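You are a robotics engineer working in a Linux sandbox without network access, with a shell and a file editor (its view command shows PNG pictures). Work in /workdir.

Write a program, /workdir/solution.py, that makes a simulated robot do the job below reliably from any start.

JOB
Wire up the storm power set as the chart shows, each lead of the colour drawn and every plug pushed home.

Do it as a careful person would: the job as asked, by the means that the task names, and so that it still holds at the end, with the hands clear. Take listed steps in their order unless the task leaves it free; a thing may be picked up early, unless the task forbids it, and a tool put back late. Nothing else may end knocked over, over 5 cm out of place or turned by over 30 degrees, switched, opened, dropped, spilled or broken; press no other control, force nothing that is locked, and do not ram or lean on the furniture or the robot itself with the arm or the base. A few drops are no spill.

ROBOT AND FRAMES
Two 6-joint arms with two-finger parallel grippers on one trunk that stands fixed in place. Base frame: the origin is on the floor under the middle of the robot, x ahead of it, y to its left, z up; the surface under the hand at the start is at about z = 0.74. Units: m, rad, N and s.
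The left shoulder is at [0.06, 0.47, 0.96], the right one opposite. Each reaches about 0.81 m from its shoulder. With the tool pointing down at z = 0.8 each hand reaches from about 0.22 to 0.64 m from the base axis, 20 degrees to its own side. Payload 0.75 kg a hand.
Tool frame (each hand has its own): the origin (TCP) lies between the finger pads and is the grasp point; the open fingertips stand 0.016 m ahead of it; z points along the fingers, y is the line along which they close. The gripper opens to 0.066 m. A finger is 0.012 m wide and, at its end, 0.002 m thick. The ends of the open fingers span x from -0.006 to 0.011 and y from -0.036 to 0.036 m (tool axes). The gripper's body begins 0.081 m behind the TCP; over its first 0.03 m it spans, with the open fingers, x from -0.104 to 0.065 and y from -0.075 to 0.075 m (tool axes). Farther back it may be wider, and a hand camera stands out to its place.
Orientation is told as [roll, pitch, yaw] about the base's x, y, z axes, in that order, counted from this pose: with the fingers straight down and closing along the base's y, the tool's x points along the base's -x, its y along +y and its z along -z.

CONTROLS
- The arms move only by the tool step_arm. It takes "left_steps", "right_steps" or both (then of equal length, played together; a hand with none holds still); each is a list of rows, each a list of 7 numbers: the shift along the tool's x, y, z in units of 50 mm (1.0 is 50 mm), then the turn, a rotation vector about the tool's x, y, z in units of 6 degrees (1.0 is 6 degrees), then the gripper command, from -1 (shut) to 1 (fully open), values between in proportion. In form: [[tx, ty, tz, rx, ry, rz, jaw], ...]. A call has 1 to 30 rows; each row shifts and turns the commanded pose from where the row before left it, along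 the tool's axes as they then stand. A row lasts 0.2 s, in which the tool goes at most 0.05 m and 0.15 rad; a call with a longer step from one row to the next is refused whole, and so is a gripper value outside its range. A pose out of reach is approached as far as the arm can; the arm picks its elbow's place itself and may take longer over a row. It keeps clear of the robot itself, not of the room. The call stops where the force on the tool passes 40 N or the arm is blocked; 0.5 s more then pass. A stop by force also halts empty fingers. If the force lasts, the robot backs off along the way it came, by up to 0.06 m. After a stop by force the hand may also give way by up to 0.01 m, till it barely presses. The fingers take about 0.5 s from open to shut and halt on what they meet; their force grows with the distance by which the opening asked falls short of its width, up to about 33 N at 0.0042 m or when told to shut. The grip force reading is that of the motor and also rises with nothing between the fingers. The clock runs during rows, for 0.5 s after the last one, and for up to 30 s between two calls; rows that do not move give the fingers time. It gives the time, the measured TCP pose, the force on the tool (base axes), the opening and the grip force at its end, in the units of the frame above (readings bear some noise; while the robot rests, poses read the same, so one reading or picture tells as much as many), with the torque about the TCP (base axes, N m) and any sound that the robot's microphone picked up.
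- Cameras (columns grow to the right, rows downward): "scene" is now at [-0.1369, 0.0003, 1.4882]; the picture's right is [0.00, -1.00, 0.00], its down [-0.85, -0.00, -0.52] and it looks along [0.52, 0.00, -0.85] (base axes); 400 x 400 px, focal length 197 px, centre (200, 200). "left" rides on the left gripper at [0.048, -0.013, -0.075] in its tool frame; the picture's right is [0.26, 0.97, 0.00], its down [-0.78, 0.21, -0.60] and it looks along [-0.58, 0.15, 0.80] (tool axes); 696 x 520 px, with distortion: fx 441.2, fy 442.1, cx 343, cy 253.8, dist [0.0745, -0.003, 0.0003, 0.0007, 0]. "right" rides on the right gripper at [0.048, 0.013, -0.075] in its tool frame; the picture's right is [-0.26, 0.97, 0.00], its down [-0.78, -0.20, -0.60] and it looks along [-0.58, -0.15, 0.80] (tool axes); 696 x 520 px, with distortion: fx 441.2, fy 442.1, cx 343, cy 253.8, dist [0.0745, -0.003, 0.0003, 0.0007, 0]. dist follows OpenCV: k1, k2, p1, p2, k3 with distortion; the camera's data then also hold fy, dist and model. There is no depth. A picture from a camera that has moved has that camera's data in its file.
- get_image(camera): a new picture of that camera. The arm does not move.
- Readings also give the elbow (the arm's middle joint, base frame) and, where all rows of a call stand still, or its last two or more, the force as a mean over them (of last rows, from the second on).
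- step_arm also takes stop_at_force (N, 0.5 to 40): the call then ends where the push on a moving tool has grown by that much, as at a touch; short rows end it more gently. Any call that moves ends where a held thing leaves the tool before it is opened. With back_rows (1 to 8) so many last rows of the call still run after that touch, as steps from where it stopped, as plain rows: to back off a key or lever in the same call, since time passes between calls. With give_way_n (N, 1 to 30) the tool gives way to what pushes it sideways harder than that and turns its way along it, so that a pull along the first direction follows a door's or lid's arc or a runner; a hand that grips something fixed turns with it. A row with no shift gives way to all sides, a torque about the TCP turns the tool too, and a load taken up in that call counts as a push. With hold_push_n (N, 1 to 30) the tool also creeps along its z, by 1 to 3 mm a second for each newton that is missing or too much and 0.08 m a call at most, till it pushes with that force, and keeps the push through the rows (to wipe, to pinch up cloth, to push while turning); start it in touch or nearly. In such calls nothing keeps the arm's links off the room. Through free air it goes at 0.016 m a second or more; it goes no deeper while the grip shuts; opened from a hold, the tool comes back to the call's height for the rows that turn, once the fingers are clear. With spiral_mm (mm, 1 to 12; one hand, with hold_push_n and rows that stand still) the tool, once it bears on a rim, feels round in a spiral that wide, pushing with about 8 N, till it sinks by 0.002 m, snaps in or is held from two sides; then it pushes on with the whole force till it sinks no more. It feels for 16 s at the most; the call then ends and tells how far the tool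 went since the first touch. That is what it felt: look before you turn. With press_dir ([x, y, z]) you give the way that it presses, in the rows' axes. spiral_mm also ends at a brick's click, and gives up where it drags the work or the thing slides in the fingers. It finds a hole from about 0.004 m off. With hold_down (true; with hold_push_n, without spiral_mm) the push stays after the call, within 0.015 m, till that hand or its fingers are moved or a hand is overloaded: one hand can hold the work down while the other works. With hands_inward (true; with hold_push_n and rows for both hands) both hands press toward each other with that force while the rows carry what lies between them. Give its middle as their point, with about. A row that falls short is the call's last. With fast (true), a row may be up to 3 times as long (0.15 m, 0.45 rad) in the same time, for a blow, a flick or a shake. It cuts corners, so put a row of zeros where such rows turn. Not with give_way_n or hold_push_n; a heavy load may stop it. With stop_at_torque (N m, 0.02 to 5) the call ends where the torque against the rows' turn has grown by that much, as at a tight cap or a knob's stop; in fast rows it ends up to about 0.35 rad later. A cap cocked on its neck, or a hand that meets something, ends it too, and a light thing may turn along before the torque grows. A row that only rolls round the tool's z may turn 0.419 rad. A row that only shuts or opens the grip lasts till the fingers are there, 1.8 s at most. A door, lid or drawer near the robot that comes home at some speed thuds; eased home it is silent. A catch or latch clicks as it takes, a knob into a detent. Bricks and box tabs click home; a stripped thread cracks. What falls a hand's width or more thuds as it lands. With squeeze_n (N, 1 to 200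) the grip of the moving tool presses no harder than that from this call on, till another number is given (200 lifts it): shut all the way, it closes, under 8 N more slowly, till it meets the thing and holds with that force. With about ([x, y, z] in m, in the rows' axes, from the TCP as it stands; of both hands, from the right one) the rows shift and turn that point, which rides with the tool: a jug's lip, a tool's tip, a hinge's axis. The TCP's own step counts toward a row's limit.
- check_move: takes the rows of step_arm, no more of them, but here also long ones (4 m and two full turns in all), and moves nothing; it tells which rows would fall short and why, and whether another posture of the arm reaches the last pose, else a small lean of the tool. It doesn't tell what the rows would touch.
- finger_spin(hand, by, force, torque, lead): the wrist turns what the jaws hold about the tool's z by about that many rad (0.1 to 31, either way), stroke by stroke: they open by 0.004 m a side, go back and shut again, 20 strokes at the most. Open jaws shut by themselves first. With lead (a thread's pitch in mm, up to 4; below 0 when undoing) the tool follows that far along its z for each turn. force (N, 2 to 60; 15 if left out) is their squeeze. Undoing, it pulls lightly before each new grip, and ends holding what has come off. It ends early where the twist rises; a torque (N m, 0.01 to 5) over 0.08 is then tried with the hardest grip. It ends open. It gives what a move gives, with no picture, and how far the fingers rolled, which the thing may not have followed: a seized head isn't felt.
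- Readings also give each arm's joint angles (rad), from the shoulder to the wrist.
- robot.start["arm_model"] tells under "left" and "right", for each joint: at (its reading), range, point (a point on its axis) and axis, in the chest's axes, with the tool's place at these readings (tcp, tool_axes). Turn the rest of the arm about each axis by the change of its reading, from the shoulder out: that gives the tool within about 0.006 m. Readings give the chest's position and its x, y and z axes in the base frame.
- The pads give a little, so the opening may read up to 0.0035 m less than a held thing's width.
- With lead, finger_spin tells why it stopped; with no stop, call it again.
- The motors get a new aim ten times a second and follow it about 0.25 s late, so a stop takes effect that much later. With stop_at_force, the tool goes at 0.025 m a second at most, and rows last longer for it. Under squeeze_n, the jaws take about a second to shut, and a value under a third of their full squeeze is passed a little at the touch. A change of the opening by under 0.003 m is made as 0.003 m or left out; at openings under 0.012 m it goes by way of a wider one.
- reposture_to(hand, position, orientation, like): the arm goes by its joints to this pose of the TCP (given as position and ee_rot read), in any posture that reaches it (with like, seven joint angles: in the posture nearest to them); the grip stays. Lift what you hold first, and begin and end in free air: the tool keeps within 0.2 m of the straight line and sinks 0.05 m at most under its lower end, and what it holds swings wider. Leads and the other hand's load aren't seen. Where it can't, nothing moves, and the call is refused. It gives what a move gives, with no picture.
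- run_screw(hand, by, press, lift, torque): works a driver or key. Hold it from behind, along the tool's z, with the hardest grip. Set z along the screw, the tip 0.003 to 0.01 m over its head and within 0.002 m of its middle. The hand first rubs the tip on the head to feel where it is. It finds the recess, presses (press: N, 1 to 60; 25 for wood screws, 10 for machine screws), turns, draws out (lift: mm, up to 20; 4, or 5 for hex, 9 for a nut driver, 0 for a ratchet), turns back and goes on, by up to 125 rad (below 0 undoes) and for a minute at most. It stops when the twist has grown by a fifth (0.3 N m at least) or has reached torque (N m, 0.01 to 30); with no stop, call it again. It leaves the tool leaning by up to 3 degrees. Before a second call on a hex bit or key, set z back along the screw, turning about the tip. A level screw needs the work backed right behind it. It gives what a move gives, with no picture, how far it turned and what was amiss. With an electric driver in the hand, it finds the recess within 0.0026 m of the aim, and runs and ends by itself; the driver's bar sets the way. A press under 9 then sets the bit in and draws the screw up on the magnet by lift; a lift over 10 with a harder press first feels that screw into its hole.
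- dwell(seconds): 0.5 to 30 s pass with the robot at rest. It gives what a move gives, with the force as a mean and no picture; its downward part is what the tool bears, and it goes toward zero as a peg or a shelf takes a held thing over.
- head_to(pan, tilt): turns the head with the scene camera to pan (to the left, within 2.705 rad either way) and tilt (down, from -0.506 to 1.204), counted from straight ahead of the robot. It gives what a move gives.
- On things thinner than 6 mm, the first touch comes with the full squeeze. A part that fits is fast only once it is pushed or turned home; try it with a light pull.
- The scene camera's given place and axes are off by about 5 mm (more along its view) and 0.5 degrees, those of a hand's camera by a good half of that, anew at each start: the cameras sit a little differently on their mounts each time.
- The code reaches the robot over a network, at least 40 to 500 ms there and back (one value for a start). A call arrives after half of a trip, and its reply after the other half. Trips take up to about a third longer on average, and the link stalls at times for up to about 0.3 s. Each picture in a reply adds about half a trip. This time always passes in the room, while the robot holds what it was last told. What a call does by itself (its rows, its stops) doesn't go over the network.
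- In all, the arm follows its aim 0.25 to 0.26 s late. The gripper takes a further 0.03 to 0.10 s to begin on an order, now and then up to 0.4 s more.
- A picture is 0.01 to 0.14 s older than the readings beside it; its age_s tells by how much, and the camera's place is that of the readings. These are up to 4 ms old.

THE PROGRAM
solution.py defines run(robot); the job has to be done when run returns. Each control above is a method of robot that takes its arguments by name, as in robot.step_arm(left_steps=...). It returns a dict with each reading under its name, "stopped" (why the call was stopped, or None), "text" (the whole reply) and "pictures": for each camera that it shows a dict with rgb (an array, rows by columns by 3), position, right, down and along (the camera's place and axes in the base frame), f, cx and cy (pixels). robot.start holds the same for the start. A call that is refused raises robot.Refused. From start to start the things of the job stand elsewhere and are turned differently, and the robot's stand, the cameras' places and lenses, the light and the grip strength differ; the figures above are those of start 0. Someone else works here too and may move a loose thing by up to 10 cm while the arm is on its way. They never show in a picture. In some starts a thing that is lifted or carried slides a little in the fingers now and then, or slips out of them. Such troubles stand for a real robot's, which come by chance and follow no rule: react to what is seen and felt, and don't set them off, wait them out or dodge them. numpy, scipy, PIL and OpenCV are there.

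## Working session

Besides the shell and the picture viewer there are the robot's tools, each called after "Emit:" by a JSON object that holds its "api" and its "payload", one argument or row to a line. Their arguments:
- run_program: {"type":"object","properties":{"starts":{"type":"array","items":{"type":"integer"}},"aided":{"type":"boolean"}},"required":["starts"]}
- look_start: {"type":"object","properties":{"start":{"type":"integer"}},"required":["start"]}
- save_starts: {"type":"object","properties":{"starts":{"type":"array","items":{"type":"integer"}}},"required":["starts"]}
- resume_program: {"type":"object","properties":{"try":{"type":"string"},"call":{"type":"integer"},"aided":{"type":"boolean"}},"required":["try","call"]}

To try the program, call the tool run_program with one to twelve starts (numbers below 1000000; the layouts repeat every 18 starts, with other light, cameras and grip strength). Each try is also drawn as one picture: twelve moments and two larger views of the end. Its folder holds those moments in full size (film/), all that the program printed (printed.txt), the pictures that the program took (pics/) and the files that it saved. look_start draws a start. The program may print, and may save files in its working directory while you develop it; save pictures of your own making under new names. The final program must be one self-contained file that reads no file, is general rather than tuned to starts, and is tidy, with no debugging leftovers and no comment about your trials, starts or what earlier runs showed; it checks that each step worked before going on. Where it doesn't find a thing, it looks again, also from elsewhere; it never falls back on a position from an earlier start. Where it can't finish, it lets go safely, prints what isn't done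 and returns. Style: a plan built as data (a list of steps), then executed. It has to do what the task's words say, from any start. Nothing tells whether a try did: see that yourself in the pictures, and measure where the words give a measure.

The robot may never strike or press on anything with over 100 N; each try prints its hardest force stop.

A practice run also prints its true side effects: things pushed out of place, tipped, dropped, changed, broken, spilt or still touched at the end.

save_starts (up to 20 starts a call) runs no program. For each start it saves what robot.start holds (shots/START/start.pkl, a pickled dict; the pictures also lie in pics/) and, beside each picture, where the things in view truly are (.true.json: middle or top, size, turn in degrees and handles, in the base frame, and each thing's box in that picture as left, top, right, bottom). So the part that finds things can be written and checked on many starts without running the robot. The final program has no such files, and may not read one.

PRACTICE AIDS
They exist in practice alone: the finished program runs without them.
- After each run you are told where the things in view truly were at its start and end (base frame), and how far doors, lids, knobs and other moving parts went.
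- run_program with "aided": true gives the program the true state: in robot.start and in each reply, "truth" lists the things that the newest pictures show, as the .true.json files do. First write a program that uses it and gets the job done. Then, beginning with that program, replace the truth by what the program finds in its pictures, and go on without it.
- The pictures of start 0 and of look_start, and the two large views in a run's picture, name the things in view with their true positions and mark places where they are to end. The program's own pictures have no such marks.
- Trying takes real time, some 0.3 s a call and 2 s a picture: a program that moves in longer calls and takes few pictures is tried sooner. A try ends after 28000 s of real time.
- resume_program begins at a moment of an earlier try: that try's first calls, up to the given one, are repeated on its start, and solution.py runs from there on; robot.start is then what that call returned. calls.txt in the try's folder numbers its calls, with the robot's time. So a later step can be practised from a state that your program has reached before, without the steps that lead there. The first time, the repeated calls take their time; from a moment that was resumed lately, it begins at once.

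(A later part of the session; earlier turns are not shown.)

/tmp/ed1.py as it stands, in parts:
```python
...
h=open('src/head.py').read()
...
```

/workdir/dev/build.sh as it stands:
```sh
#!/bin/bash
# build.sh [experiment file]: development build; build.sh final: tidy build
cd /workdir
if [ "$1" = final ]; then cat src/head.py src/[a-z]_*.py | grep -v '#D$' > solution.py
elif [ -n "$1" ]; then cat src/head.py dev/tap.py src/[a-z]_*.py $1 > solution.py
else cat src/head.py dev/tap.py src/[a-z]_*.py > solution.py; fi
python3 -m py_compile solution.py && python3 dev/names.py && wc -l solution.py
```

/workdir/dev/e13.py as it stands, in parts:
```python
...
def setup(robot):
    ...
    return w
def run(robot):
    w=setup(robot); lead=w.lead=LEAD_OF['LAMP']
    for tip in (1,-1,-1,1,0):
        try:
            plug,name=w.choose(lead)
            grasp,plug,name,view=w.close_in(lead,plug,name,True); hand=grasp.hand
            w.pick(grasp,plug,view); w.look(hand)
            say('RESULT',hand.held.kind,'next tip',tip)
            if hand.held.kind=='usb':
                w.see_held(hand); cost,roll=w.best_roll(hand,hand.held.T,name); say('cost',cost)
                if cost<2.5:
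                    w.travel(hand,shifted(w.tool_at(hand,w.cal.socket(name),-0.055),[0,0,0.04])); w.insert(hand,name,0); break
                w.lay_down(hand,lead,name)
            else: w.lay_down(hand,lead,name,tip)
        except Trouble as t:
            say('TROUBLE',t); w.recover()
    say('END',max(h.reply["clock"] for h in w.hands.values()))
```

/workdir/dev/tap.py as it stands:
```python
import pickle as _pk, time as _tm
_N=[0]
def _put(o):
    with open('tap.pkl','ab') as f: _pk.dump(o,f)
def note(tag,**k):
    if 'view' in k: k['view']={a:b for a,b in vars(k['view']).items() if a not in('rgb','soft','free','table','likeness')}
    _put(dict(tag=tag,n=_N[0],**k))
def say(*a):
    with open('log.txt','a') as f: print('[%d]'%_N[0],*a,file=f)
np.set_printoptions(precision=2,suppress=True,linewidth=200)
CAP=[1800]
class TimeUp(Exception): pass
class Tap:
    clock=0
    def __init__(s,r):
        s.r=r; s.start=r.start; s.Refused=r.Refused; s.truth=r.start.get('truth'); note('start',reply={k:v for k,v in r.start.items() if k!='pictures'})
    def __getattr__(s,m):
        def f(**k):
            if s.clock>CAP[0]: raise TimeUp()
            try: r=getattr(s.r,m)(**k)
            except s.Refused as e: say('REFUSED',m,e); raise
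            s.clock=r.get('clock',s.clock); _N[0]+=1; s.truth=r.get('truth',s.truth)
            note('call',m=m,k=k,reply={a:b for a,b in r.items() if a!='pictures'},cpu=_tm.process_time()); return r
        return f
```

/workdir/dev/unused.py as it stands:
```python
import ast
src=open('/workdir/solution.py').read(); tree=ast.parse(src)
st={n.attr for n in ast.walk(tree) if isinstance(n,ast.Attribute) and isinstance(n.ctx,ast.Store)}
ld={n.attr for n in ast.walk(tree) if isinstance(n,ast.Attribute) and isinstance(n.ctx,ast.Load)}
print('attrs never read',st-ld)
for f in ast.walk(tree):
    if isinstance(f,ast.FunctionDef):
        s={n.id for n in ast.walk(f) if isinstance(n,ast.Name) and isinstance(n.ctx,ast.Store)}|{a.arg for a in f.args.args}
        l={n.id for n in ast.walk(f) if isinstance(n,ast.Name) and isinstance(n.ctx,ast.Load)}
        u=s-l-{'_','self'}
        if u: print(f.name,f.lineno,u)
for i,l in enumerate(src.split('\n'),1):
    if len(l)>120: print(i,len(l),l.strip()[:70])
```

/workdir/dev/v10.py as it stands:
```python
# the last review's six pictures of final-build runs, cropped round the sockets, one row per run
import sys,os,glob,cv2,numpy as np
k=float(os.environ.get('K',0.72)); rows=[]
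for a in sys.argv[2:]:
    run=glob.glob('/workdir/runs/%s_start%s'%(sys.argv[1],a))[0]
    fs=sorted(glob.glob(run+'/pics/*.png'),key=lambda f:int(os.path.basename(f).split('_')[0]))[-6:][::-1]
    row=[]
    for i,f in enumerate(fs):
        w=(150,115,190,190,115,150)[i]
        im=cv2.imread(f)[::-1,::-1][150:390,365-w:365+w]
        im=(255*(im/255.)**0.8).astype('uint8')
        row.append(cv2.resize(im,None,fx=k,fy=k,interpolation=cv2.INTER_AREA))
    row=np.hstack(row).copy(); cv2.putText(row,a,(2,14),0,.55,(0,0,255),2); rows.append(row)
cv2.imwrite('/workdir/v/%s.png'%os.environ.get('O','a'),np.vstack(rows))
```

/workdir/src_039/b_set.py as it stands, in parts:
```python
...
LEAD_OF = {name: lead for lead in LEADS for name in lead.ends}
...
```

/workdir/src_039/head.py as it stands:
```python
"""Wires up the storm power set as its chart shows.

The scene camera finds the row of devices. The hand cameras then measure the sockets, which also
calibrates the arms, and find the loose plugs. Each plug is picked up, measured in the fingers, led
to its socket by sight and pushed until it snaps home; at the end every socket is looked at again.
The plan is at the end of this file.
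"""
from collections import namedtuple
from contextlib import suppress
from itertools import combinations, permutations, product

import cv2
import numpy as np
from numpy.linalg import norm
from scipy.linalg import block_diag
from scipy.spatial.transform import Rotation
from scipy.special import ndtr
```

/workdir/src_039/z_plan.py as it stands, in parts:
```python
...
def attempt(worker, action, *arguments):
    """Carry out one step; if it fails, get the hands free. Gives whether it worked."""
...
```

View /workdir/v/a.png

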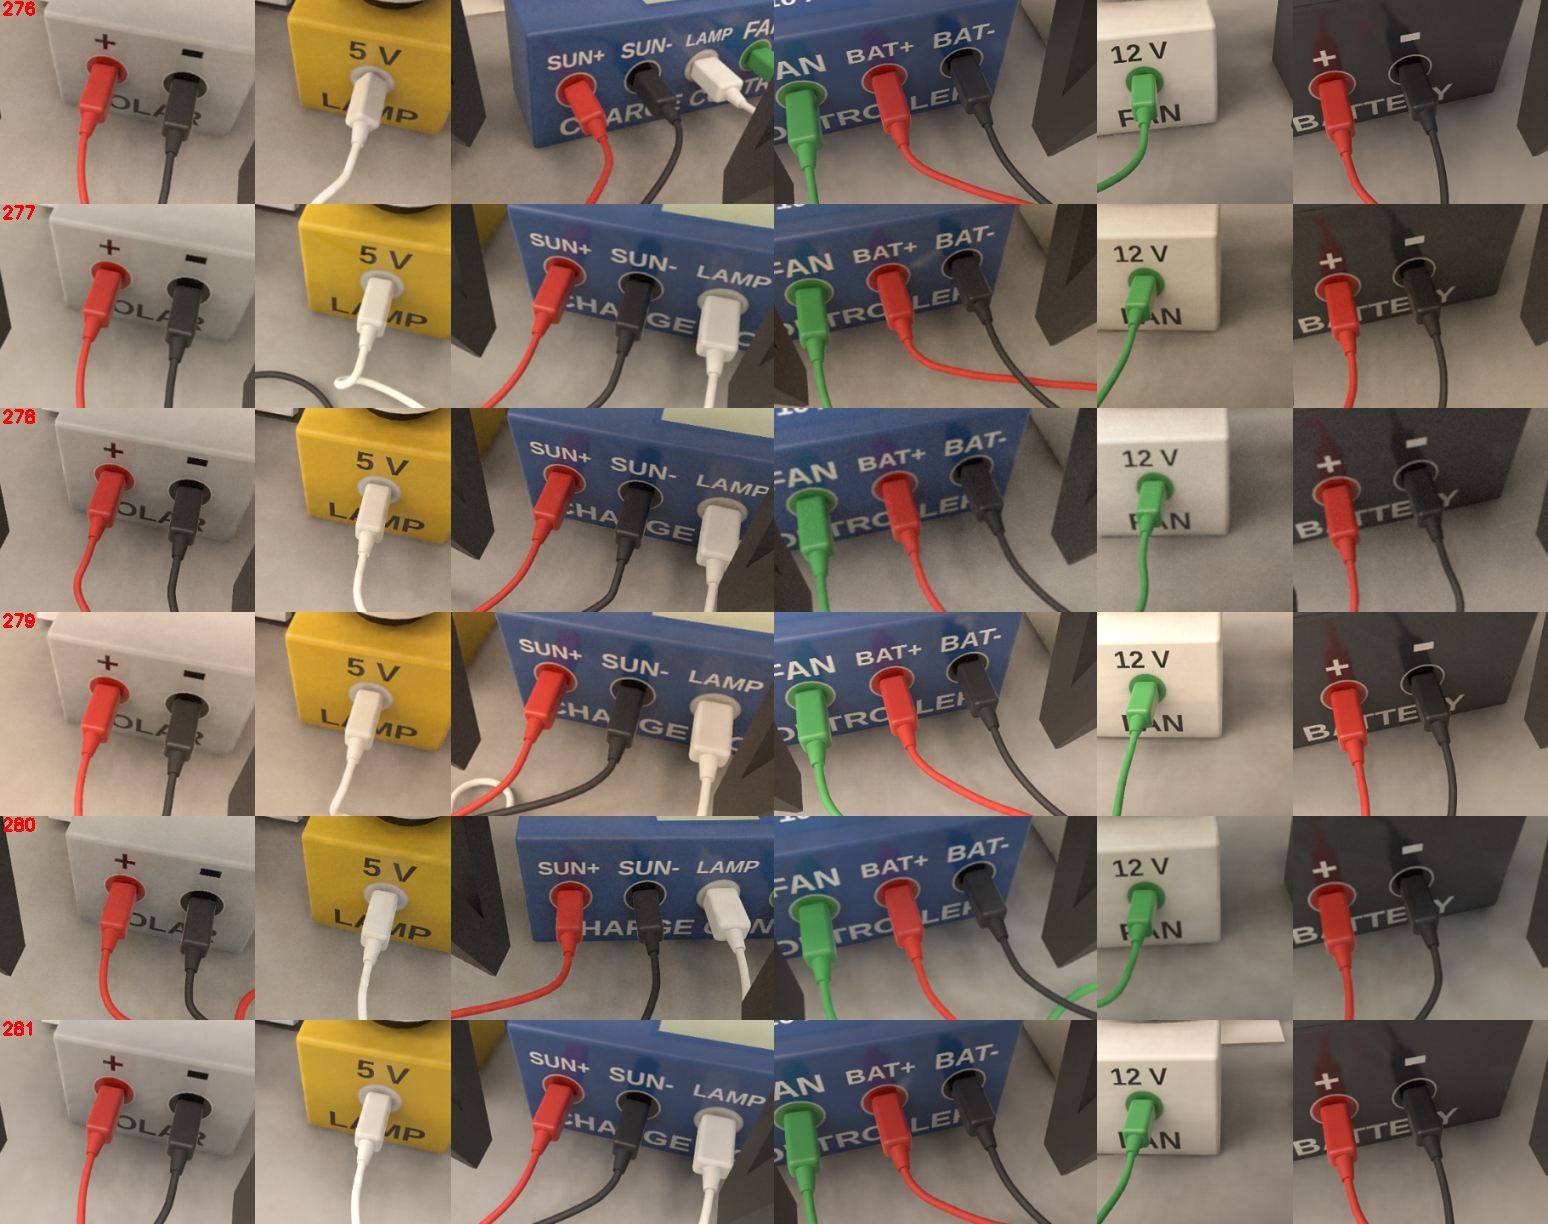

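View /workdir/v/b.png

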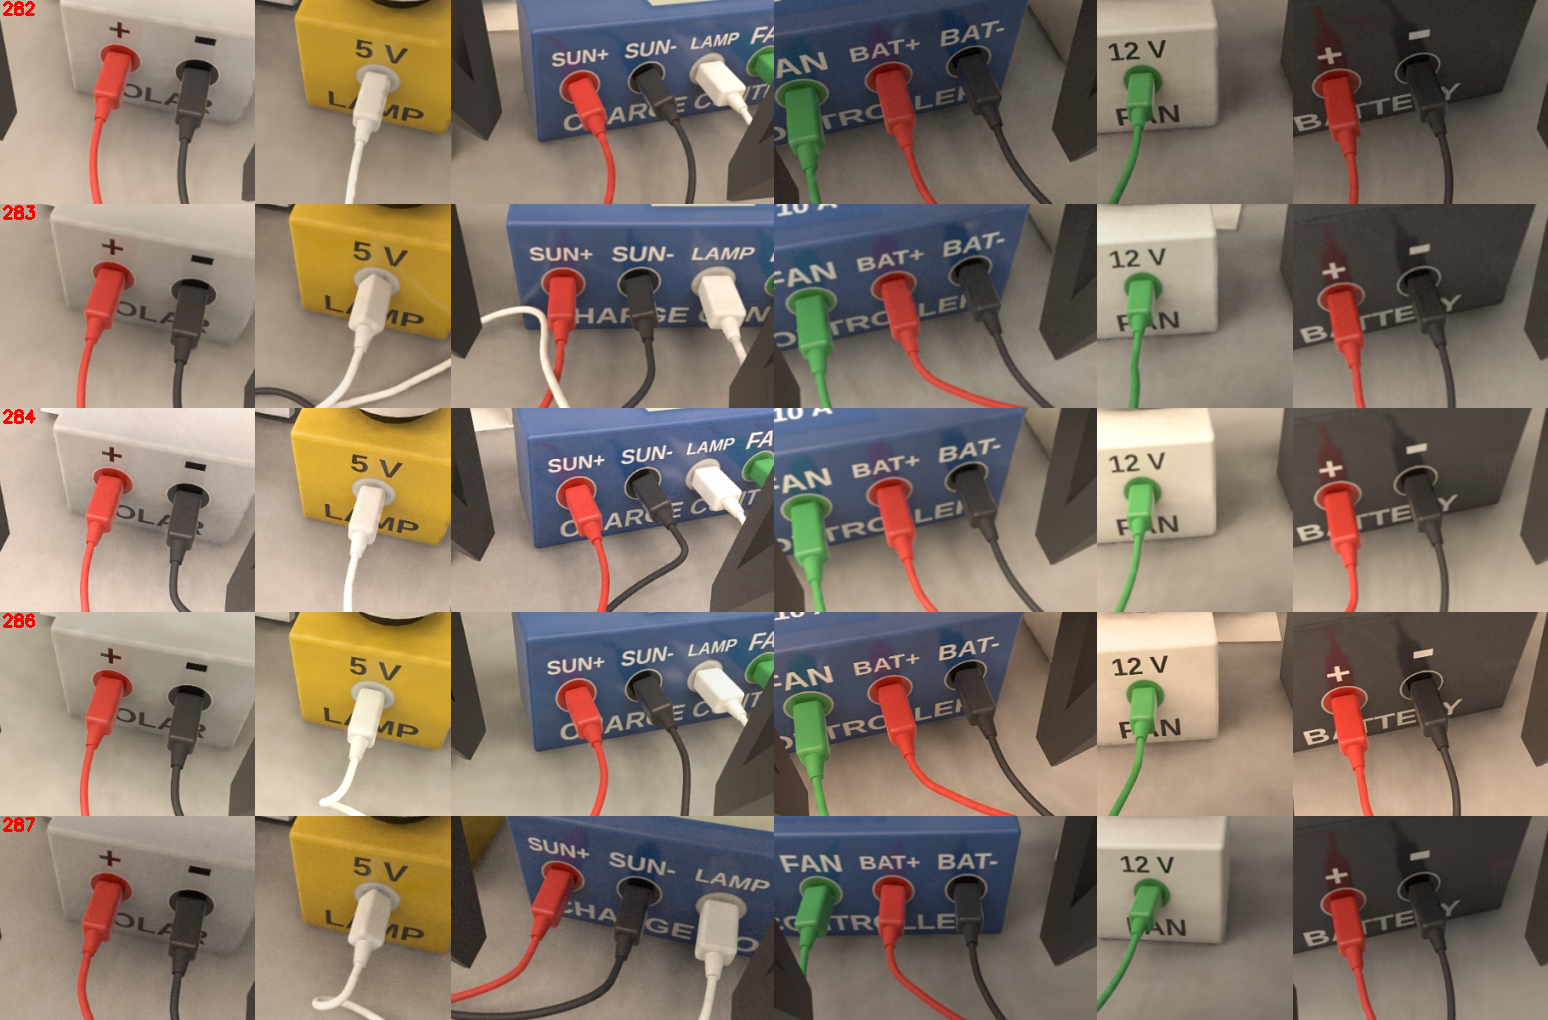

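```bash
cd /workdir && cp runs/041_start285/cal285.pkl dev/ && python3 - <<'E'
s=open('dev/e13.py').read()
s=s[:s.index('def run(robot):')]+'''def run(robot):
    w=setup(robot); CAP[0]-=200; f=w.lay_down
    w.lay_down=lambda hand,lead,name=None,tip=0: f(hand,lead,name,-tip)
    attempt(w,'connect',LEAD_OF['LAMP'])
    say('END',max(h.reply["clock"] for h in w.hands.values()))
'''
open('dev/e14.py','w').write(s)
E
dev/build.sh dev/e14.py
```

```text
2078 solution.py
```

Emit:
{"api": "resume_program", "payload": {
  "try": "039_start285",
  "call": 326,
  "aided": true
}}

```text
start 285: the program ran to its end; ended at 778 s after 85 calls; force stops 0; side effects: none; picture: runs/042_start285/film.png
truly, at the start (base frame, m): red lead middle [0.339, 0.24, 0.742]; red plug middle [0.353, 0.102, 0.746], turned 180.0 degrees; red plug middle [0.305, 0.103, 0.746], turned 175.0 degrees; green lead middle [0.347, -0.225, 0.742]; green plug middle [0.357, -0.12, 0.746], turned 27.0 degrees; black lead middle [0.405, 0.246, 0.744]; black plug middle [0.494, 0.137, 0.746], turned -153.0 degrees; black plug middle [0.452, 0.114, 0.746], turned -155.0 degrees; red lead middle [0.516, -0.424, 0.742]; red plug middle [0.463, -0.312, 0.746], turned 38.0 degrees; red plug middle [0.5, -0.282, 0.746], turned 38.0 degrees; white lead middle [0.508, -0.085, 0.742]; white plug middle [0.509, -0.203, 0.746], turned 165.0 degrees; white plug middle [0.463, -0.191, 0.746], turned 165.0 degrees; black lead middle [0.343, -0.433, 0.742]; black plug middle [0.338, -0.293, 0.746], turned -8.0 degrees
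truly, at the end (base frame, m): red lead middle [0.424, 0.154, 0.757]; red plug middle [0.534, 0.0, 0.78], turned -90.0 degrees; green lead middle [0.347, -0.225, 0.742]; green plug middle [0.314, -0.142, 0.746], turned 27.0 degrees; black lead middle [0.431, 0.138, 0.757]; black plug middle [0.533, -0.04, 0.78], turned -91.0 degrees; red lead middle [0.516, -0.424, 0.742]; white lead middle [0.508, -0.001, 0.784]; white plug middle [0.53, -0.081, 0.78], turned -88.0 degrees; black lead middle [0.343, -0.433, 0.742]; black plug middle [0.338, -0.293, 0.746], turned -8.0 degrees; wiring chart middle [0.793, -0.175, 0.918], turned -86.0 degrees
```

```bash
cd /workdir; grep -v "  push\|  at \|socket 0" runs/042_start285/log.txt | cut -c1-150
```

```text
[4] ##### connect (Lead(colour='white', ends=('LAMP', 'lamp'), side=0),) 611.8
[6] search ('LAMP', 'lamp') 0 0 ['0.81']
[6] choose [('0.81 0.0', 'barrel', array([-193.,   44.]), 'LAMP')]
[6] ===== LAMP
[8] near right [0.35 0.   0.  ] usb 0.76 moved 4 turn 0.01 [-195.08   43.66  -30.53] -63.0
[8]   crowded False 0 0.0 0.0
[13]   lower [ 0.27  0.14 -0.26] [0.5 1.8 2.6]
[13] down [ 0.27  0.14 -0.26  3.06  3.9  -3.38] [0.5 1.8 2.6]
[14] gentle 12.5 8.5 0
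[15] width 12.0 ['barrel'] 22.2
[16] lay down [-190.    80.   -33.5] -160.0 (0.35, np.float64(-0.82), 0.0)
[21]   lower [-0.59  0.12 -0.84] [1.8 1.1 0.6]
[25] ===== LAMP
[28] TROUBLE the white plug isn't where it was
[30] search ('LAMP', 'lamp') 0 0 ['0.84']
[30] choose [('0.84 0.3', 'usb', array([-176.,   61.]), 'LAMP')]
[30] ===== LAMP
[32] TROUBLE the white plug isn't where it was
[34] search ('LAMP', 'lamp') 0 0 ['0.70']
[34] choose [('0.77 0.3', 'usb', array([-176.,   61.]), 'LAMP')]
[34] ===== LAMP
[36] near right [0.2 0.  0. ] usb 0.75 moved 5 turn 0.11 [-176.33   58.88  -25.14] -148.0
[36]   landings [(-8, 48), (0, 0), (8, 12), (16, 24), (24, 36)]
[36]   crowded True 0.0 0.0 0.0
[36]   room 0.012
[42]   lower [0.83 0.76 1.14] [2.5 3.4 1.5]
[42] down [0.83 0.76 1.14 2.   2.75 1.19] [2.5 3.4 1.5]
[43] gentle 15.3 9.7 0
[44] width 14.9 ['usb'] 23.9
[46]   held 0.69 [ 3.91  1.91 -1.98] [-0.4  24.84  2.57] w 14.9
[46]   for LAMP cost 0.00 roll 0.00
[51]   held 0.77 [-1.51  0.44  0.04] [-1.96  1.54  1.44] w 14.9
[53]   held 0.73 [ 0.31  0.32 -0.24] [-2.11  0.16  1.25] w 14.9
[55]   enter [-4.24 -0.35 -0.14] [0. 0.]
[59]   MISSED LAMP
[62]   held 0.83 [-0.2  -0.24  0.43] [-2.22 -0.99  0.81] w 14.9
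[64]   enter [-3.06  0.91  0.64] [0. 0.]
[69]   MISSED LAMP
[72]   held 0.74 [-0.17 -0.23 -1.18] [-0.99  2.9   0.48] w 14.9
[74]   enter [-4.34 -0.38 -0.27] [ 0. -0.]
[85]   in LAMP
[85] END 777.4
```

```bash
cd /workdir && dev/build.sh final && python3 dev/unused.py; grep -n "say(\|note(\|Tap\|truth\|open(\|#D\|pickle" solution.py; sed -n '/def lay_down/,/def let_go/p' solution.py; tail -34 solution.py; python3 - <<'E'
import re
s=open('/workdir/solution.py').read()
print([s[:m.start()].count('\n') for m in re.finditer(r'\n\n\n\n',s)])
E
cp -r src src_043; cp solution.py solution_043.py
```

```text
1973 solution.py
attrs never read set()
any_steps 539 {'_plug', '_part'}
    def lay_down(self, hand, lead, name=None, tip=0):
        """Lay the held plug on the table: if a socket is named, so that it can be taken for that one.
        With a tip of 1 or -1 the hand leans so far to that side that the plug falls onto its next face."""
        plug, T = hand.held._replace(T=self.tool(hand) @ hand.held.T, score=0.8), None
        side = tip * np.cos(hand.grasp.turn)
        ways = [(wish, [side * lean]) for lean in TIPPING_LEANS for wish in (name, None) if tip]
        for wish, leans in ways + [(name, (0, 0.2, -0.2)), (None, (0, 0.2, -0.2, 0.4, -0.4))]:
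            if T is None:
                _, T, grasp = self.best_place(hand.grasp, plug.kind, self.places_for(lead, plug, wish), leans=leans)
        if T is None:
            raise Trouble(f"no place to lay the {lead.colour} plug down")
        goal, plug = T @ grip_pose(*grasp[1:]), plug._replace(T=T)
        self.travel(hand, goal @ HOVER)
        self.check_grip(hand)
        self.lower(hand, shifted(goal, [0, 0, 0.001]))
        if abs(grasp.lean) > 0.5:
            hand.grip(0.021)
            self.shift(hand, shifted(goal, goal[:3, 2] * [-0.025, -0.025, 0] + [0, 0, 0.005]), 0, pace=0.3)
        self.let_go(hand)
        self.remember([plug])
        return plug

    def let_go(self, hand):
            hand.opening = hand.FULL
            self.park(hand)


# ---------------------------------------------------------------- the plan

SETTING_UP = [("find_devices",), ("calibrate", "left"), ("survey", "left"), ("calibrate", "right"), ("survey", "right")]
ROUNDS = 5


def wiring(leads):
    """Later rounds only have work to do where the review finds a socket empty or a lead was left undone."""
    return ([("connect", lead) for lead in leads] + [("review",)]) * ROUNDS + [("stand_clear",)]


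def attempt(worker, action, *arguments):
    """Carry out one step; if it fails, get the hands free. Gives whether it worked."""
    try:
        getattr(worker, action)(*arguments)
        return True
    except Exception as trouble:
        print(f"Step {action} failed: {trouble}")
        with suppress(Exception):
            worker.recover()
        return False


def run(robot):
    worker = Checker(robot)
    if any(all(attempt(worker, *step) for step in SETTING_UP) for _ in range(2)):
        for step in wiring(worker.lead_order()):
            attempt(worker, *step)
    missing = [name for name in SOCKETS if name not in worker.plugged]
    print(f"Not done: no plug is home in {', '.join(missing)}." if missing else "All twelve plugs are home.")
[]
```

Emit:
{"api": "run_program", "payload": {
  "starts": [288,289,290,291,292,293,294,295,296,297,298,299]
}}

```text
start 288: the program ran to its end; ended at 1070 s after 547 calls; force stops 0; side effects: none; picture: runs/043_start288/film.png
truly, at the start (base frame, m): red lead middle [0.294, 0.379, 0.742]; red plug middle [0.364, 0.258, 0.746], turned -160.0 degrees; red plug middle [0.319, 0.241, 0.746], turned -160.0 degrees; green lead middle [0.433, -0.106, 0.746]; green plug middle [0.434, 0.009, 0.746], turned -13.0 degrees; green plug middle [0.481, -0.001, 0.746], turned -13.0 degrees; black lead middle [0.476, 0.289, 0.742]; black plug middle [0.473, 0.145, 0.746], turned 159.0 degrees; black plug middle [0.428, 0.163, 0.746], turned 159.0 degrees; red lead middle [0.52, -0.404, 0.742]; red plug middle [0.521, -0.26, 0.746], turned 30.0 degrees; white lead middle [0.4, -0.034, 0.742]; white plug middle [0.463, -0.133, 0.746], turned -159.0 degrees; white plug middle [0.418, -0.15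, 0.746], turned -159.0 degrees; black lead middle [0.352, -0.366, 0.742]; black plug middle [0.303, -0.234, 0.746], turned 11.0 degrees
truly, at the end (base frame, m): red lead middle [0.426, 0.261, 0.758]; red plug middle [0.533, 0.405, 0.78], turned -90.0 degrees; green lead middle [0.427, -0.113, 0.76]; black lead middle [0.455, 0.253, 0.761]; black plug middle [0.534, 0.365, 0.78], turned -90.0 degrees; red lead middle [0.452, -0.249, 0.763]; white lead middle [0.447, 0.118, 0.763]; black lead middle [0.422, -0.259, 0.763]
All twelve plugs are home.

start 289: the program ran to its end; ended at 796 s after 430 calls; force stops 0; side effects: none; picture: runs/043_start289/film.png
truly, at the start (base frame, m): red lead middle [0.258, 0.387, 0.742]; red plug middle [0.326, 0.264, 0.746], turned -161.0 degrees; red plug middle [0.28, 0.249, 0.746], turned -161.0 degrees; green lead middle [0.297, -0.097, 0.742]; green plug middle [0.288, 0.02, 0.746], turned -7.0 degrees; black lead middle [0.393, 0.376, 0.742]; black plug middle [0.419, 0.238, 0.746], turned -179.0 degrees; red lead middle [0.397, -0.321, 0.742]; red plug middle [0.391, -0.182, 0.746], turned -7.0 degrees; red plug middle [0.438, -0.187, 0.746], turned -7.0 degrees; white lead middle [0.454, 0.127, 0.742]; white plug middle [0.444, 0.009, 0.746], turned 158.0 degrees; white plug middle [0.399, 0.027, 0.746], turned 158.0 degrees; black lead middle [0.239, -0.284, 0.742]; black plug middle [0.241, -0.143, 0.746], turned -11.0 degrees; black plug middle [0.288, -0.152, 0.746], turned -11.0 degrees
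truly, at the end (base frame, m): red lead middle [0.378, 0.26, 0.756]; red plug middle [0.484, 0.405, 0.78], turned -90.0 degrees; green lead middle [0.377, -0.119, 0.761]; black lead middle [0.382, 0.228, 0.761]; black plug middle [0.484, 0.365, 0.78], turned -90.0 degrees; red lead middle [0.376, -0.221, 0.757]; white lead middle [0.43, 0.135, 0.759]; black lead middle [0.373, -0.253, 0.758]
All twelve plugs are home.

start 290: the program ran to its end; ended at 899 s after 420 calls; force stops 0; side effects: none; picture: runs/043_start290/film.png
truly, at the start (base frame, m): red lead middle [0.328, 0.359, 0.743]; red plug middle [0.356, 0.221, 0.746], turned -176.0 degrees; green lead middle [0.319, -0.009, 0.742]; green plug middle [0.331, 0.107, 0.746], turned -18.0 degrees; green plug middle [0.377, 0.093, 0.746], turned -18.0 degrees; black lead middle [0.37, 0.348, 0.743]; black plug middle [0.448, 0.243, 0.746], turned -166.0 degrees; black plug middle [0.414, 0.207, 0.746], turned -152.0 degrees; red lead middle [0.49, -0.242, 0.742]; red plug middle [0.441, -0.111, 0.746], turned 11.0 degrees; red plug middle [0.488, -0.102, 0.746], turned 11.0 degrees; white lead middle [0.511, 0.125, 0.742]; white plug middle [0.493, 0.006, 0.746], turned 142.0 degrees; white plug middle [0.455, 0.035, 0.746], turned 142.0 degrees; black lead middle [0.328, -0.282, 0.742]; black plug middle [0.336, -0.142, 0.746], turned -13.0 degrees
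truly, at the end (base frame, m): red lead middle [0.434, 0.314, 0.757]; red plug middle [0.534, 0.455, 0.78], turned -90.0 degrees; green lead middle [0.427, -0.069, 0.761]; black lead middle [0.477, 0.303, 0.766]; black plug middle [0.533, 0.415, 0.78], turned -90.0 degrees; red lead middle [0.464, -0.175, 0.76]; white lead middle [0.476, 0.188, 0.765]; black lead middle [0.423, -0.203, 0.759]
All twelve plugs are home.

start 291: the program ran to its end; ended at 1952 s after 861 calls; force stops 0; side effects: none; picture: runs/043_start291/film.png
truly, at the start (base frame, m): red lead middle [0.242, 0.313, 0.742]; red plug middle [0.297, 0.185, 0.746], turned -167.0 degrees; red plug middle [0.25, 0.174, 0.746], turned -167.0 degrees; green lead middle [0.286, -0.044, 0.742]; green plug middle [0.24, 0.064, 0.746], turned 11.0 degrees; green plug middle [0.287, 0.073, 0.746], turned 11.0 degrees; black lead middle [0.331, 0.303, 0.742]; black plug middle [0.39, 0.175, 0.746], turned -165.0 degrees; black plug middle [0.343, 0.163, 0.746], turned -165.0 degrees; red lead middle [0.461, -0.455, 0.742]; red plug middle [0.46, -0.312, 0.746], turned 29.0 degrees; white lead middle [0.404, -0.037, 0.742]; white plug middle [0.449, -0.146, 0.746], turned -169.0 degrees; white plug middle [0.402, -0.154, 0.746], turned -169.0 degrees; black lead middle [0.328, -0.44, 0.742]; black plug middle [0.289, -0.306, 0.746], turned 6.0 degrees
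truly, at the end (base frame, m): red lead middle [0.374, 0.204, 0.759]; red plug middle [0.483, 0.355, 0.78], turned -90.0 degrees; green lead middle [0.377, -0.171, 0.76]; black lead middle [0.378, 0.179, 0.764]; black plug middle [0.483, 0.315, 0.78], turned -90.0 degrees; red lead middle [0.408, -0.281, 0.765]; white lead middle [0.438, 0.036, 0.768]; black lead middle [0.372, -0.303, 0.759]
Step connect failed: the white plug isn't where it was
All twelve plugs are home.

start 292: the program ran to its end; ended at 891 s after 479 calls; force stops 0; side effects: none; picture: runs/043_start292/film.png
truly, at the start (base frame, m): red lead middle [0.31, 0.305, 0.742]; red plug middle [0.336, 0.167, 0.746], turned -179.0 degrees; red plug middle [0.288, 0.167, 0.746], turned -179.0 degrees; green lead middle [0.367, -0.073, 0.742]; green plug middle [0.334, 0.039, 0.746], turned 5.0 degrees; green plug middle [0.382, 0.043, 0.746], turned 5.0 degrees; black lead middle [0.485, 0.255, 0.742]; black plug middle [0.497, 0.116, 0.746], turned 175.0 degrees; black plug middle [0.449, 0.12, 0.746], turned 175.0 degrees; red lead middle [0.438, -0.387, 0.742]; red plug middle [0.405, -0.251, 0.746], turned 4.0 degrees; red plug middle [0.453, -0.248, 0.746], turned 4.0 degrees; white lead middle [0.429, -0.01, 0.742]; white plug middle [0.459, -0.121, 0.746], turned -173.0 degrees; white plug middle [0.411, -0.127, 0.746], turned -173.0 degrees; black lead middle [0.309, -0.407, 0.742]
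truly, at the end (base frame, m): red lead middle [0.425, 0.203, 0.757]; red plug middle [0.534, 0.355, 0.78], turned -90.0 degrees; green lead middle [0.427, -0.167, 0.76]; black lead middle [0.434, 0.165, 0.759]; black plug middle [0.534, 0.315, 0.78], turned -90.0 degrees; red lead middle [0.442, -0.297, 0.759]; white lead middle [0.455, 0.073, 0.768]; black lead middle [0.422, -0.304, 0.759]
All twelve plugs are home.

start 293: the program ran to its end; ended at 851 s after 456 calls; force stops 0; side effects: none; picture: runs/043_start293/film.png
truly, at the start (base frame, m): red lead middle [0.241, 0.261, 0.742]; green lead middle [0.309, -0.08, 0.742]; green plug middle [0.321, 0.037, 0.746], turned 6.0 degrees; black lead middle [0.387, 0.335, 0.742]; black plug middle [0.457, 0.214, 0.746], turned -160.0 degrees; black plug middle [0.412, 0.197, 0.746], turned -160.0 degrees; red lead middle [0.451, -0.356, 0.743]; red plug middle [0.41, -0.227, 0.746], turned 13.0 degrees; red plug middle [0.457, -0.216, 0.746], turned 13.0 degrees; white lead middle [0.449, 0.095, 0.742]; white plug middle [0.43, -0.023, 0.746], turned 154.0 degrees; white plug middle [0.387, -0.002, 0.746], turned 154.0 degrees; black lead middle [0.4, -0.331, 0.742]; black plug middle [0.298, -0.234, 0.746], turned 36.0 degrees; black plug middle [0.337, -0.205, 0.746], turned 36.0 degrees
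truly, at the end (base frame, m): red lead middle [0.373, 0.203, 0.758]; red plug middle [0.483, 0.355, 0.78], turned -90.0 degrees; green lead middle [0.378, -0.174, 0.76]; black lead middle [0.373, 0.163, 0.757]; black plug middle [0.483, 0.315, 0.78], turned -90.0 degrees; red lead middle [0.418, -0.28, 0.759]; white lead middle [0.429, 0.091, 0.761]; black lead middle [0.427, -0.315, 0.761]
All twelve plugs are home.

start 294: the program ran to its end; ended at 1298 s after 602 calls; force stops 0; side effects: none; picture: runs/043_start294/film.png
truly, at the start (base frame, m): red lead middle [0.252, 0.21, 0.743]; red plug middle [0.294, 0.075, 0.747], turned -174.0 degrees; green lead middle [0.303, -0.244, 0.758]; green plug middle [0.324, -0.153, 0.746], turned -3.0 degrees; green plug middle [0.372, -0.155, 0.746], turned -3.0 degrees; black lead middle [0.306, 0.139, 0.742]; black plug middle [0.395, 0.03, 0.746], turned -150.0 degrees; black plug middle [0.353, 0.007, 0.746], turned -151.0 degrees; red lead middle [0.437, -0.495, 0.742]; red plug middle [0.367, -0.381, 0.746], turned 33.0 degrees; red plug middle [0.408, -0.355, 0.746], turned 33.0 degrees; white lead middle [0.438, -0.145, 0.742]; white plug middle [0.428, -0.262, 0.746], turned 163.0 degrees; white plug middle [0.382, -0.247, 0.746], turned 163.0 degrees; black lead middle [0.267, -0.452, 0.742]; black plug middle [0.312, -0.32, 0.746], turned -9.0 degrees
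truly, at the end (base frame, m): red lead middle [0.375, 0.102, 0.759]; red plug middle [0.484, 0.255, 0.78], turned -40.0 degrees; green lead middle [0.384, -0.256, 0.772]; black lead middle [0.38, 0.09, 0.759]; black plug middle [0.483, 0.215, 0.78], turned -90.0 degrees; red lead middle [0.4, -0.4, 0.761]; red plug middle [0.484, -0.515, 0.78], turned -90.0 degrees; black lead middle [0.373, -0.406, 0.759]; black plug middle [0.484, -0.555, 0.78], turned -90.0 degrees
All twelve plugs are home.

start 295: the program ran to its end; ended at 988 s after 457 calls; force stops 0; side effects: none; picture: runs/043_start295/film.png
truly, at the start (base frame, m): red lead middle [0.35, 0.31, 0.742]; red plug middle [0.363, 0.17, 0.746], turned 175.0 degrees; red plug middle [0.315, 0.174, 0.746], turned 175.0 degrees; green lead middle [0.287, -0.149, 0.742]; green plug middle [0.303, -0.033, 0.746], turned -20.0 degrees; green plug middle [0.348, -0.05, 0.746], turned -20.0 degrees; black lead middle [0.479, 0.287, 0.742]; black plug middle [0.469, 0.147, 0.746], turned 166.0 degrees; black plug middle [0.422, 0.159, 0.746], turned 166.0 degrees; red lead middle [0.476, -0.31, 0.742]; red plug middle [0.436, -0.181, 0.746], turned 17.0 degrees; red plug middle [0.482, -0.167, 0.746], turned 17.0 degrees; white lead middle [0.509, 0.031, 0.742]; white plug middle [0.496, -0.089, 0.746], turned 149.0 degrees; white plug middle [0.455, -0.064, 0.746], turned 149.0 degrees; black lead middle [0.36, -0.38, 0.742]
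truly, at the end (base frame, m): red lead middle [0.424, 0.253, 0.757]; red plug middle [0.534, 0.405, 0.78], turned -90.0 degrees; green lead middle [0.427, -0.117, 0.759]; black lead middle [0.461, 0.225, 0.758]; black plug middle [0.534, 0.365, 0.78], turned -90.0 degrees; red lead middle [0.468, -0.257, 0.767]; white lead middle [0.504, 0.122, 0.77]; black lead middle [0.423, -0.253, 0.758]
All twelve plugs are home.

start 296: the program ran to its end; ended at 1433 s after 714 calls; force stops 0; side effects: none; picture: runs/043_start296/film.png
truly, at the start (base frame, m): red lead middle [0.363, 0.342, 0.742]; red plug middle [0.322, 0.208, 0.746], turned 153.0 degrees; red plug middle [0.279, 0.229, 0.746], turned 153.0 degrees; green lead middle [0.316, 0.024, 0.742]; green plug middle [0.281, 0.136, 0.746], turned 5.0 degrees; black lead middle [0.446, 0.295, 0.742]; black plug middle [0.433, 0.155, 0.746], turned 157.0 degrees; black plug middle [0.388, 0.173, 0.746], turned 157.0 degrees; red lead middle [0.336, -0.36, 0.743]; red plug middle [0.397, -0.231, 0.746], turned -32.0 degrees; red plug middle [0.433, -0.263, 0.746], turned -31.0 degrees; white lead middle [0.407, 0.031, 0.742]; white plug middle [0.438, -0.082, 0.746], turned -176.0 degrees; white plug middle [0.39, -0.085, 0.746], turned -177.0 degrees; black lead middle [0.289, -0.42, 0.743]; black plug middle [0.281, -0.283, 0.746], turned -6.0 degrees
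truly, at the end (base frame, m): red lead middle [0.374, 0.203, 0.76]; red plug middle [0.483, 0.355, 0.78], turned -90.0 degrees; green lead middle [0.401, -0.147, 0.766]; black lead middle [0.421, 0.107, 0.772]; black plug middle [0.483, 0.314, 0.78], turned -88.0 degrees; red lead middle [0.382, -0.252, 0.755]; white lead middle [0.399, 0.064, 0.765]; black lead middle [0.398, -0.303, 0.763]; black plug middle [0.484, -0.455, 0.78], turned -90.0 degrees
Step connect failed: the green plug is hemmed in
All twelve plugs are home.

start 297: the program ran to its end; ended at 1195 s after 535 calls; force stops 0; side effects: none; picture: runs/043_start297/film.png
truly, at the start (base frame, m): red lead middle [0.316, 0.347, 0.742]; red plug middle [0.361, 0.215, 0.746], turned -171.0 degrees; red plug middle [0.313, 0.207, 0.746], turned -171.0 degrees; green lead middle [0.334, -0.123, 0.755]; green plug middle [0.291, -0.02, 0.746], turned -10.0 degrees; green plug middle [0.338, -0.028, 0.746], turned -10.0 degrees; black lead middle [0.487, 0.382, 0.742]; black plug middle [0.48, 0.239, 0.746], turned 156.0 degrees; black plug middle [0.436, 0.258, 0.746], turned 156.0 degrees; red lead middle [0.511, -0.393, 0.742]; red plug middle [0.473, -0.258, 0.746], turned 6.0 degrees; red plug middle [0.52, -0.253, 0.746], turned 6.0 degrees; white lead middle [0.504, -0.023, 0.742]; white plug middle [0.502, -0.14, 0.746], turned 168.0 degrees; white plug middle [0.455, -0.129, 0.746], turned 168.0 degrees; black lead middle [0.315, -0.323, 0.742]
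truly, at the end (base frame, m): red lead middle [0.424, 0.253, 0.758]; red plug middle [0.534, 0.405, 0.78], turned -90.0 degrees; green lead middle [0.435, -0.135, 0.768]; black lead middle [0.437, 0.245, 0.758]; black plug middle [0.533, 0.365, 0.78], turned -90.0 degrees; red lead middle [0.431, -0.236, 0.755]; white lead middle [0.469, 0.118, 0.768]; black lead middle [0.426, -0.255, 0.754]
All twelve plugs are home.

start 298: the program ran to its end; ended at 906 s after 444 calls; force stops 0; side effects: none; picture: runs/043_start298/film.png
truly, at the start (base frame, m): red lead middle [0.321, 0.278, 0.743]; green lead middle [0.325, -0.072, 0.742]; black lead middle [0.373, 0.226, 0.743]; black plug middle [0.414, 0.094, 0.746], turned -173.0 degrees; black plug middle [0.368, 0.085, 0.747], turned -175.0 degrees; red lead middle [0.36, -0.386, 0.743]; red plug middle [0.406, -0.254, 0.746], turned -26.0 degrees; red plug middle [0.449, -0.276, 0.746], turned -28.0 degrees; white lead middle [0.366, 0.021, 0.743]; white plug middle [0.388, -0.095, 0.746], turned 179.0 degrees; white plug middle [0.339, -0.093, 0.747], turned 179.0 degrees; black lead middle [0.28, -0.498, 0.743]; black plug middle [0.262, -0.353, 0.746], turned 1.0 degrees; black plug middle [0.291, -0.367, 0.747], turned 9.0 degrees
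truly, at the end (base frame, m): red lead middle [0.391, 0.173, 0.755]; red plug middle [0.484, 0.305, 0.78], turned -90.0 degrees; green lead middle [0.398, -0.203, 0.769]; black lead middle [0.418, 0.148, 0.771]; black plug middle [0.484, 0.265, 0.78], turned -90.0 degrees; red lead middle [0.376, -0.317, 0.753]; red plug middle [0.483, -0.465, 0.78], turned -90.0 degrees; white lead middle [0.379, 0.017, 0.762]; black lead middle [0.402, -0.353, 0.759]; black plug middle [0.484, -0.505, 0.78], turned -90.0 degrees
All twelve plugs are home.

start 299: the program ran to its end; ended at 893 s after 422 calls; force stops 0; side effects: none; picture: runs/043_start299/film.png
truly, at the start (base frame, m): red lead middle [0.268, 0.325, 0.74]; red plug middle [0.344, 0.207, 0.746], turned -157.0 degrees; green lead middle [0.307, -0.137, 0.742]; green plug middle [0.311, -0.02, 0.746], turned -14.0 degrees; green plug middle [0.358, -0.031, 0.746], turned -14.0 degrees; black lead middle [0.468, 0.363, 0.742]; black plug middle [0.45, 0.221, 0.746], turned 153.0 degrees; black plug middle [0.407, 0.243, 0.746], turned 153.0 degrees; red lead middle [0.478, -0.36, 0.742]; red plug middle [0.4, -0.244, 0.746], turned 24.0 degrees; red plug middle [0.443, -0.224, 0.746], turned 24.0 degrees; white lead middle [0.412, 0.01, 0.742]; white plug middle [0.497, -0.07, 0.746], turned -145.0 degrees; white plug middle [0.458, -0.098, 0.746], turned -145.0 degrees; black lead middle [0.338, -0.367, 0.742]; black plug middle [0.305, -0.231, 0.746], turned 4.0 degrees
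truly, at the end (base frame, m): red lead middle [0.423, 0.258, 0.759]; red plug middle [0.534, 0.405, 0.78], turned -90.0 degrees; green lead middle [0.429, -0.122, 0.761]; black lead middle [0.439, 0.244, 0.761]; black plug middle [0.534, 0.365, 0.78], turned -90.0 degrees; red lead middle [0.446, -0.251, 0.761]; white lead middle [0.427, 0.117, 0.761]; black lead middle [0.423, -0.259, 0.76]
All twelve plugs are home.
```

```bash
cd /workdir; K=0.85 python3 dev/v10.py 043 288 289 290 291 292 293; K=0.85 O=b python3 dev/v10.py 043 294 295 296 297 298 299
```

```text
(no output)
```

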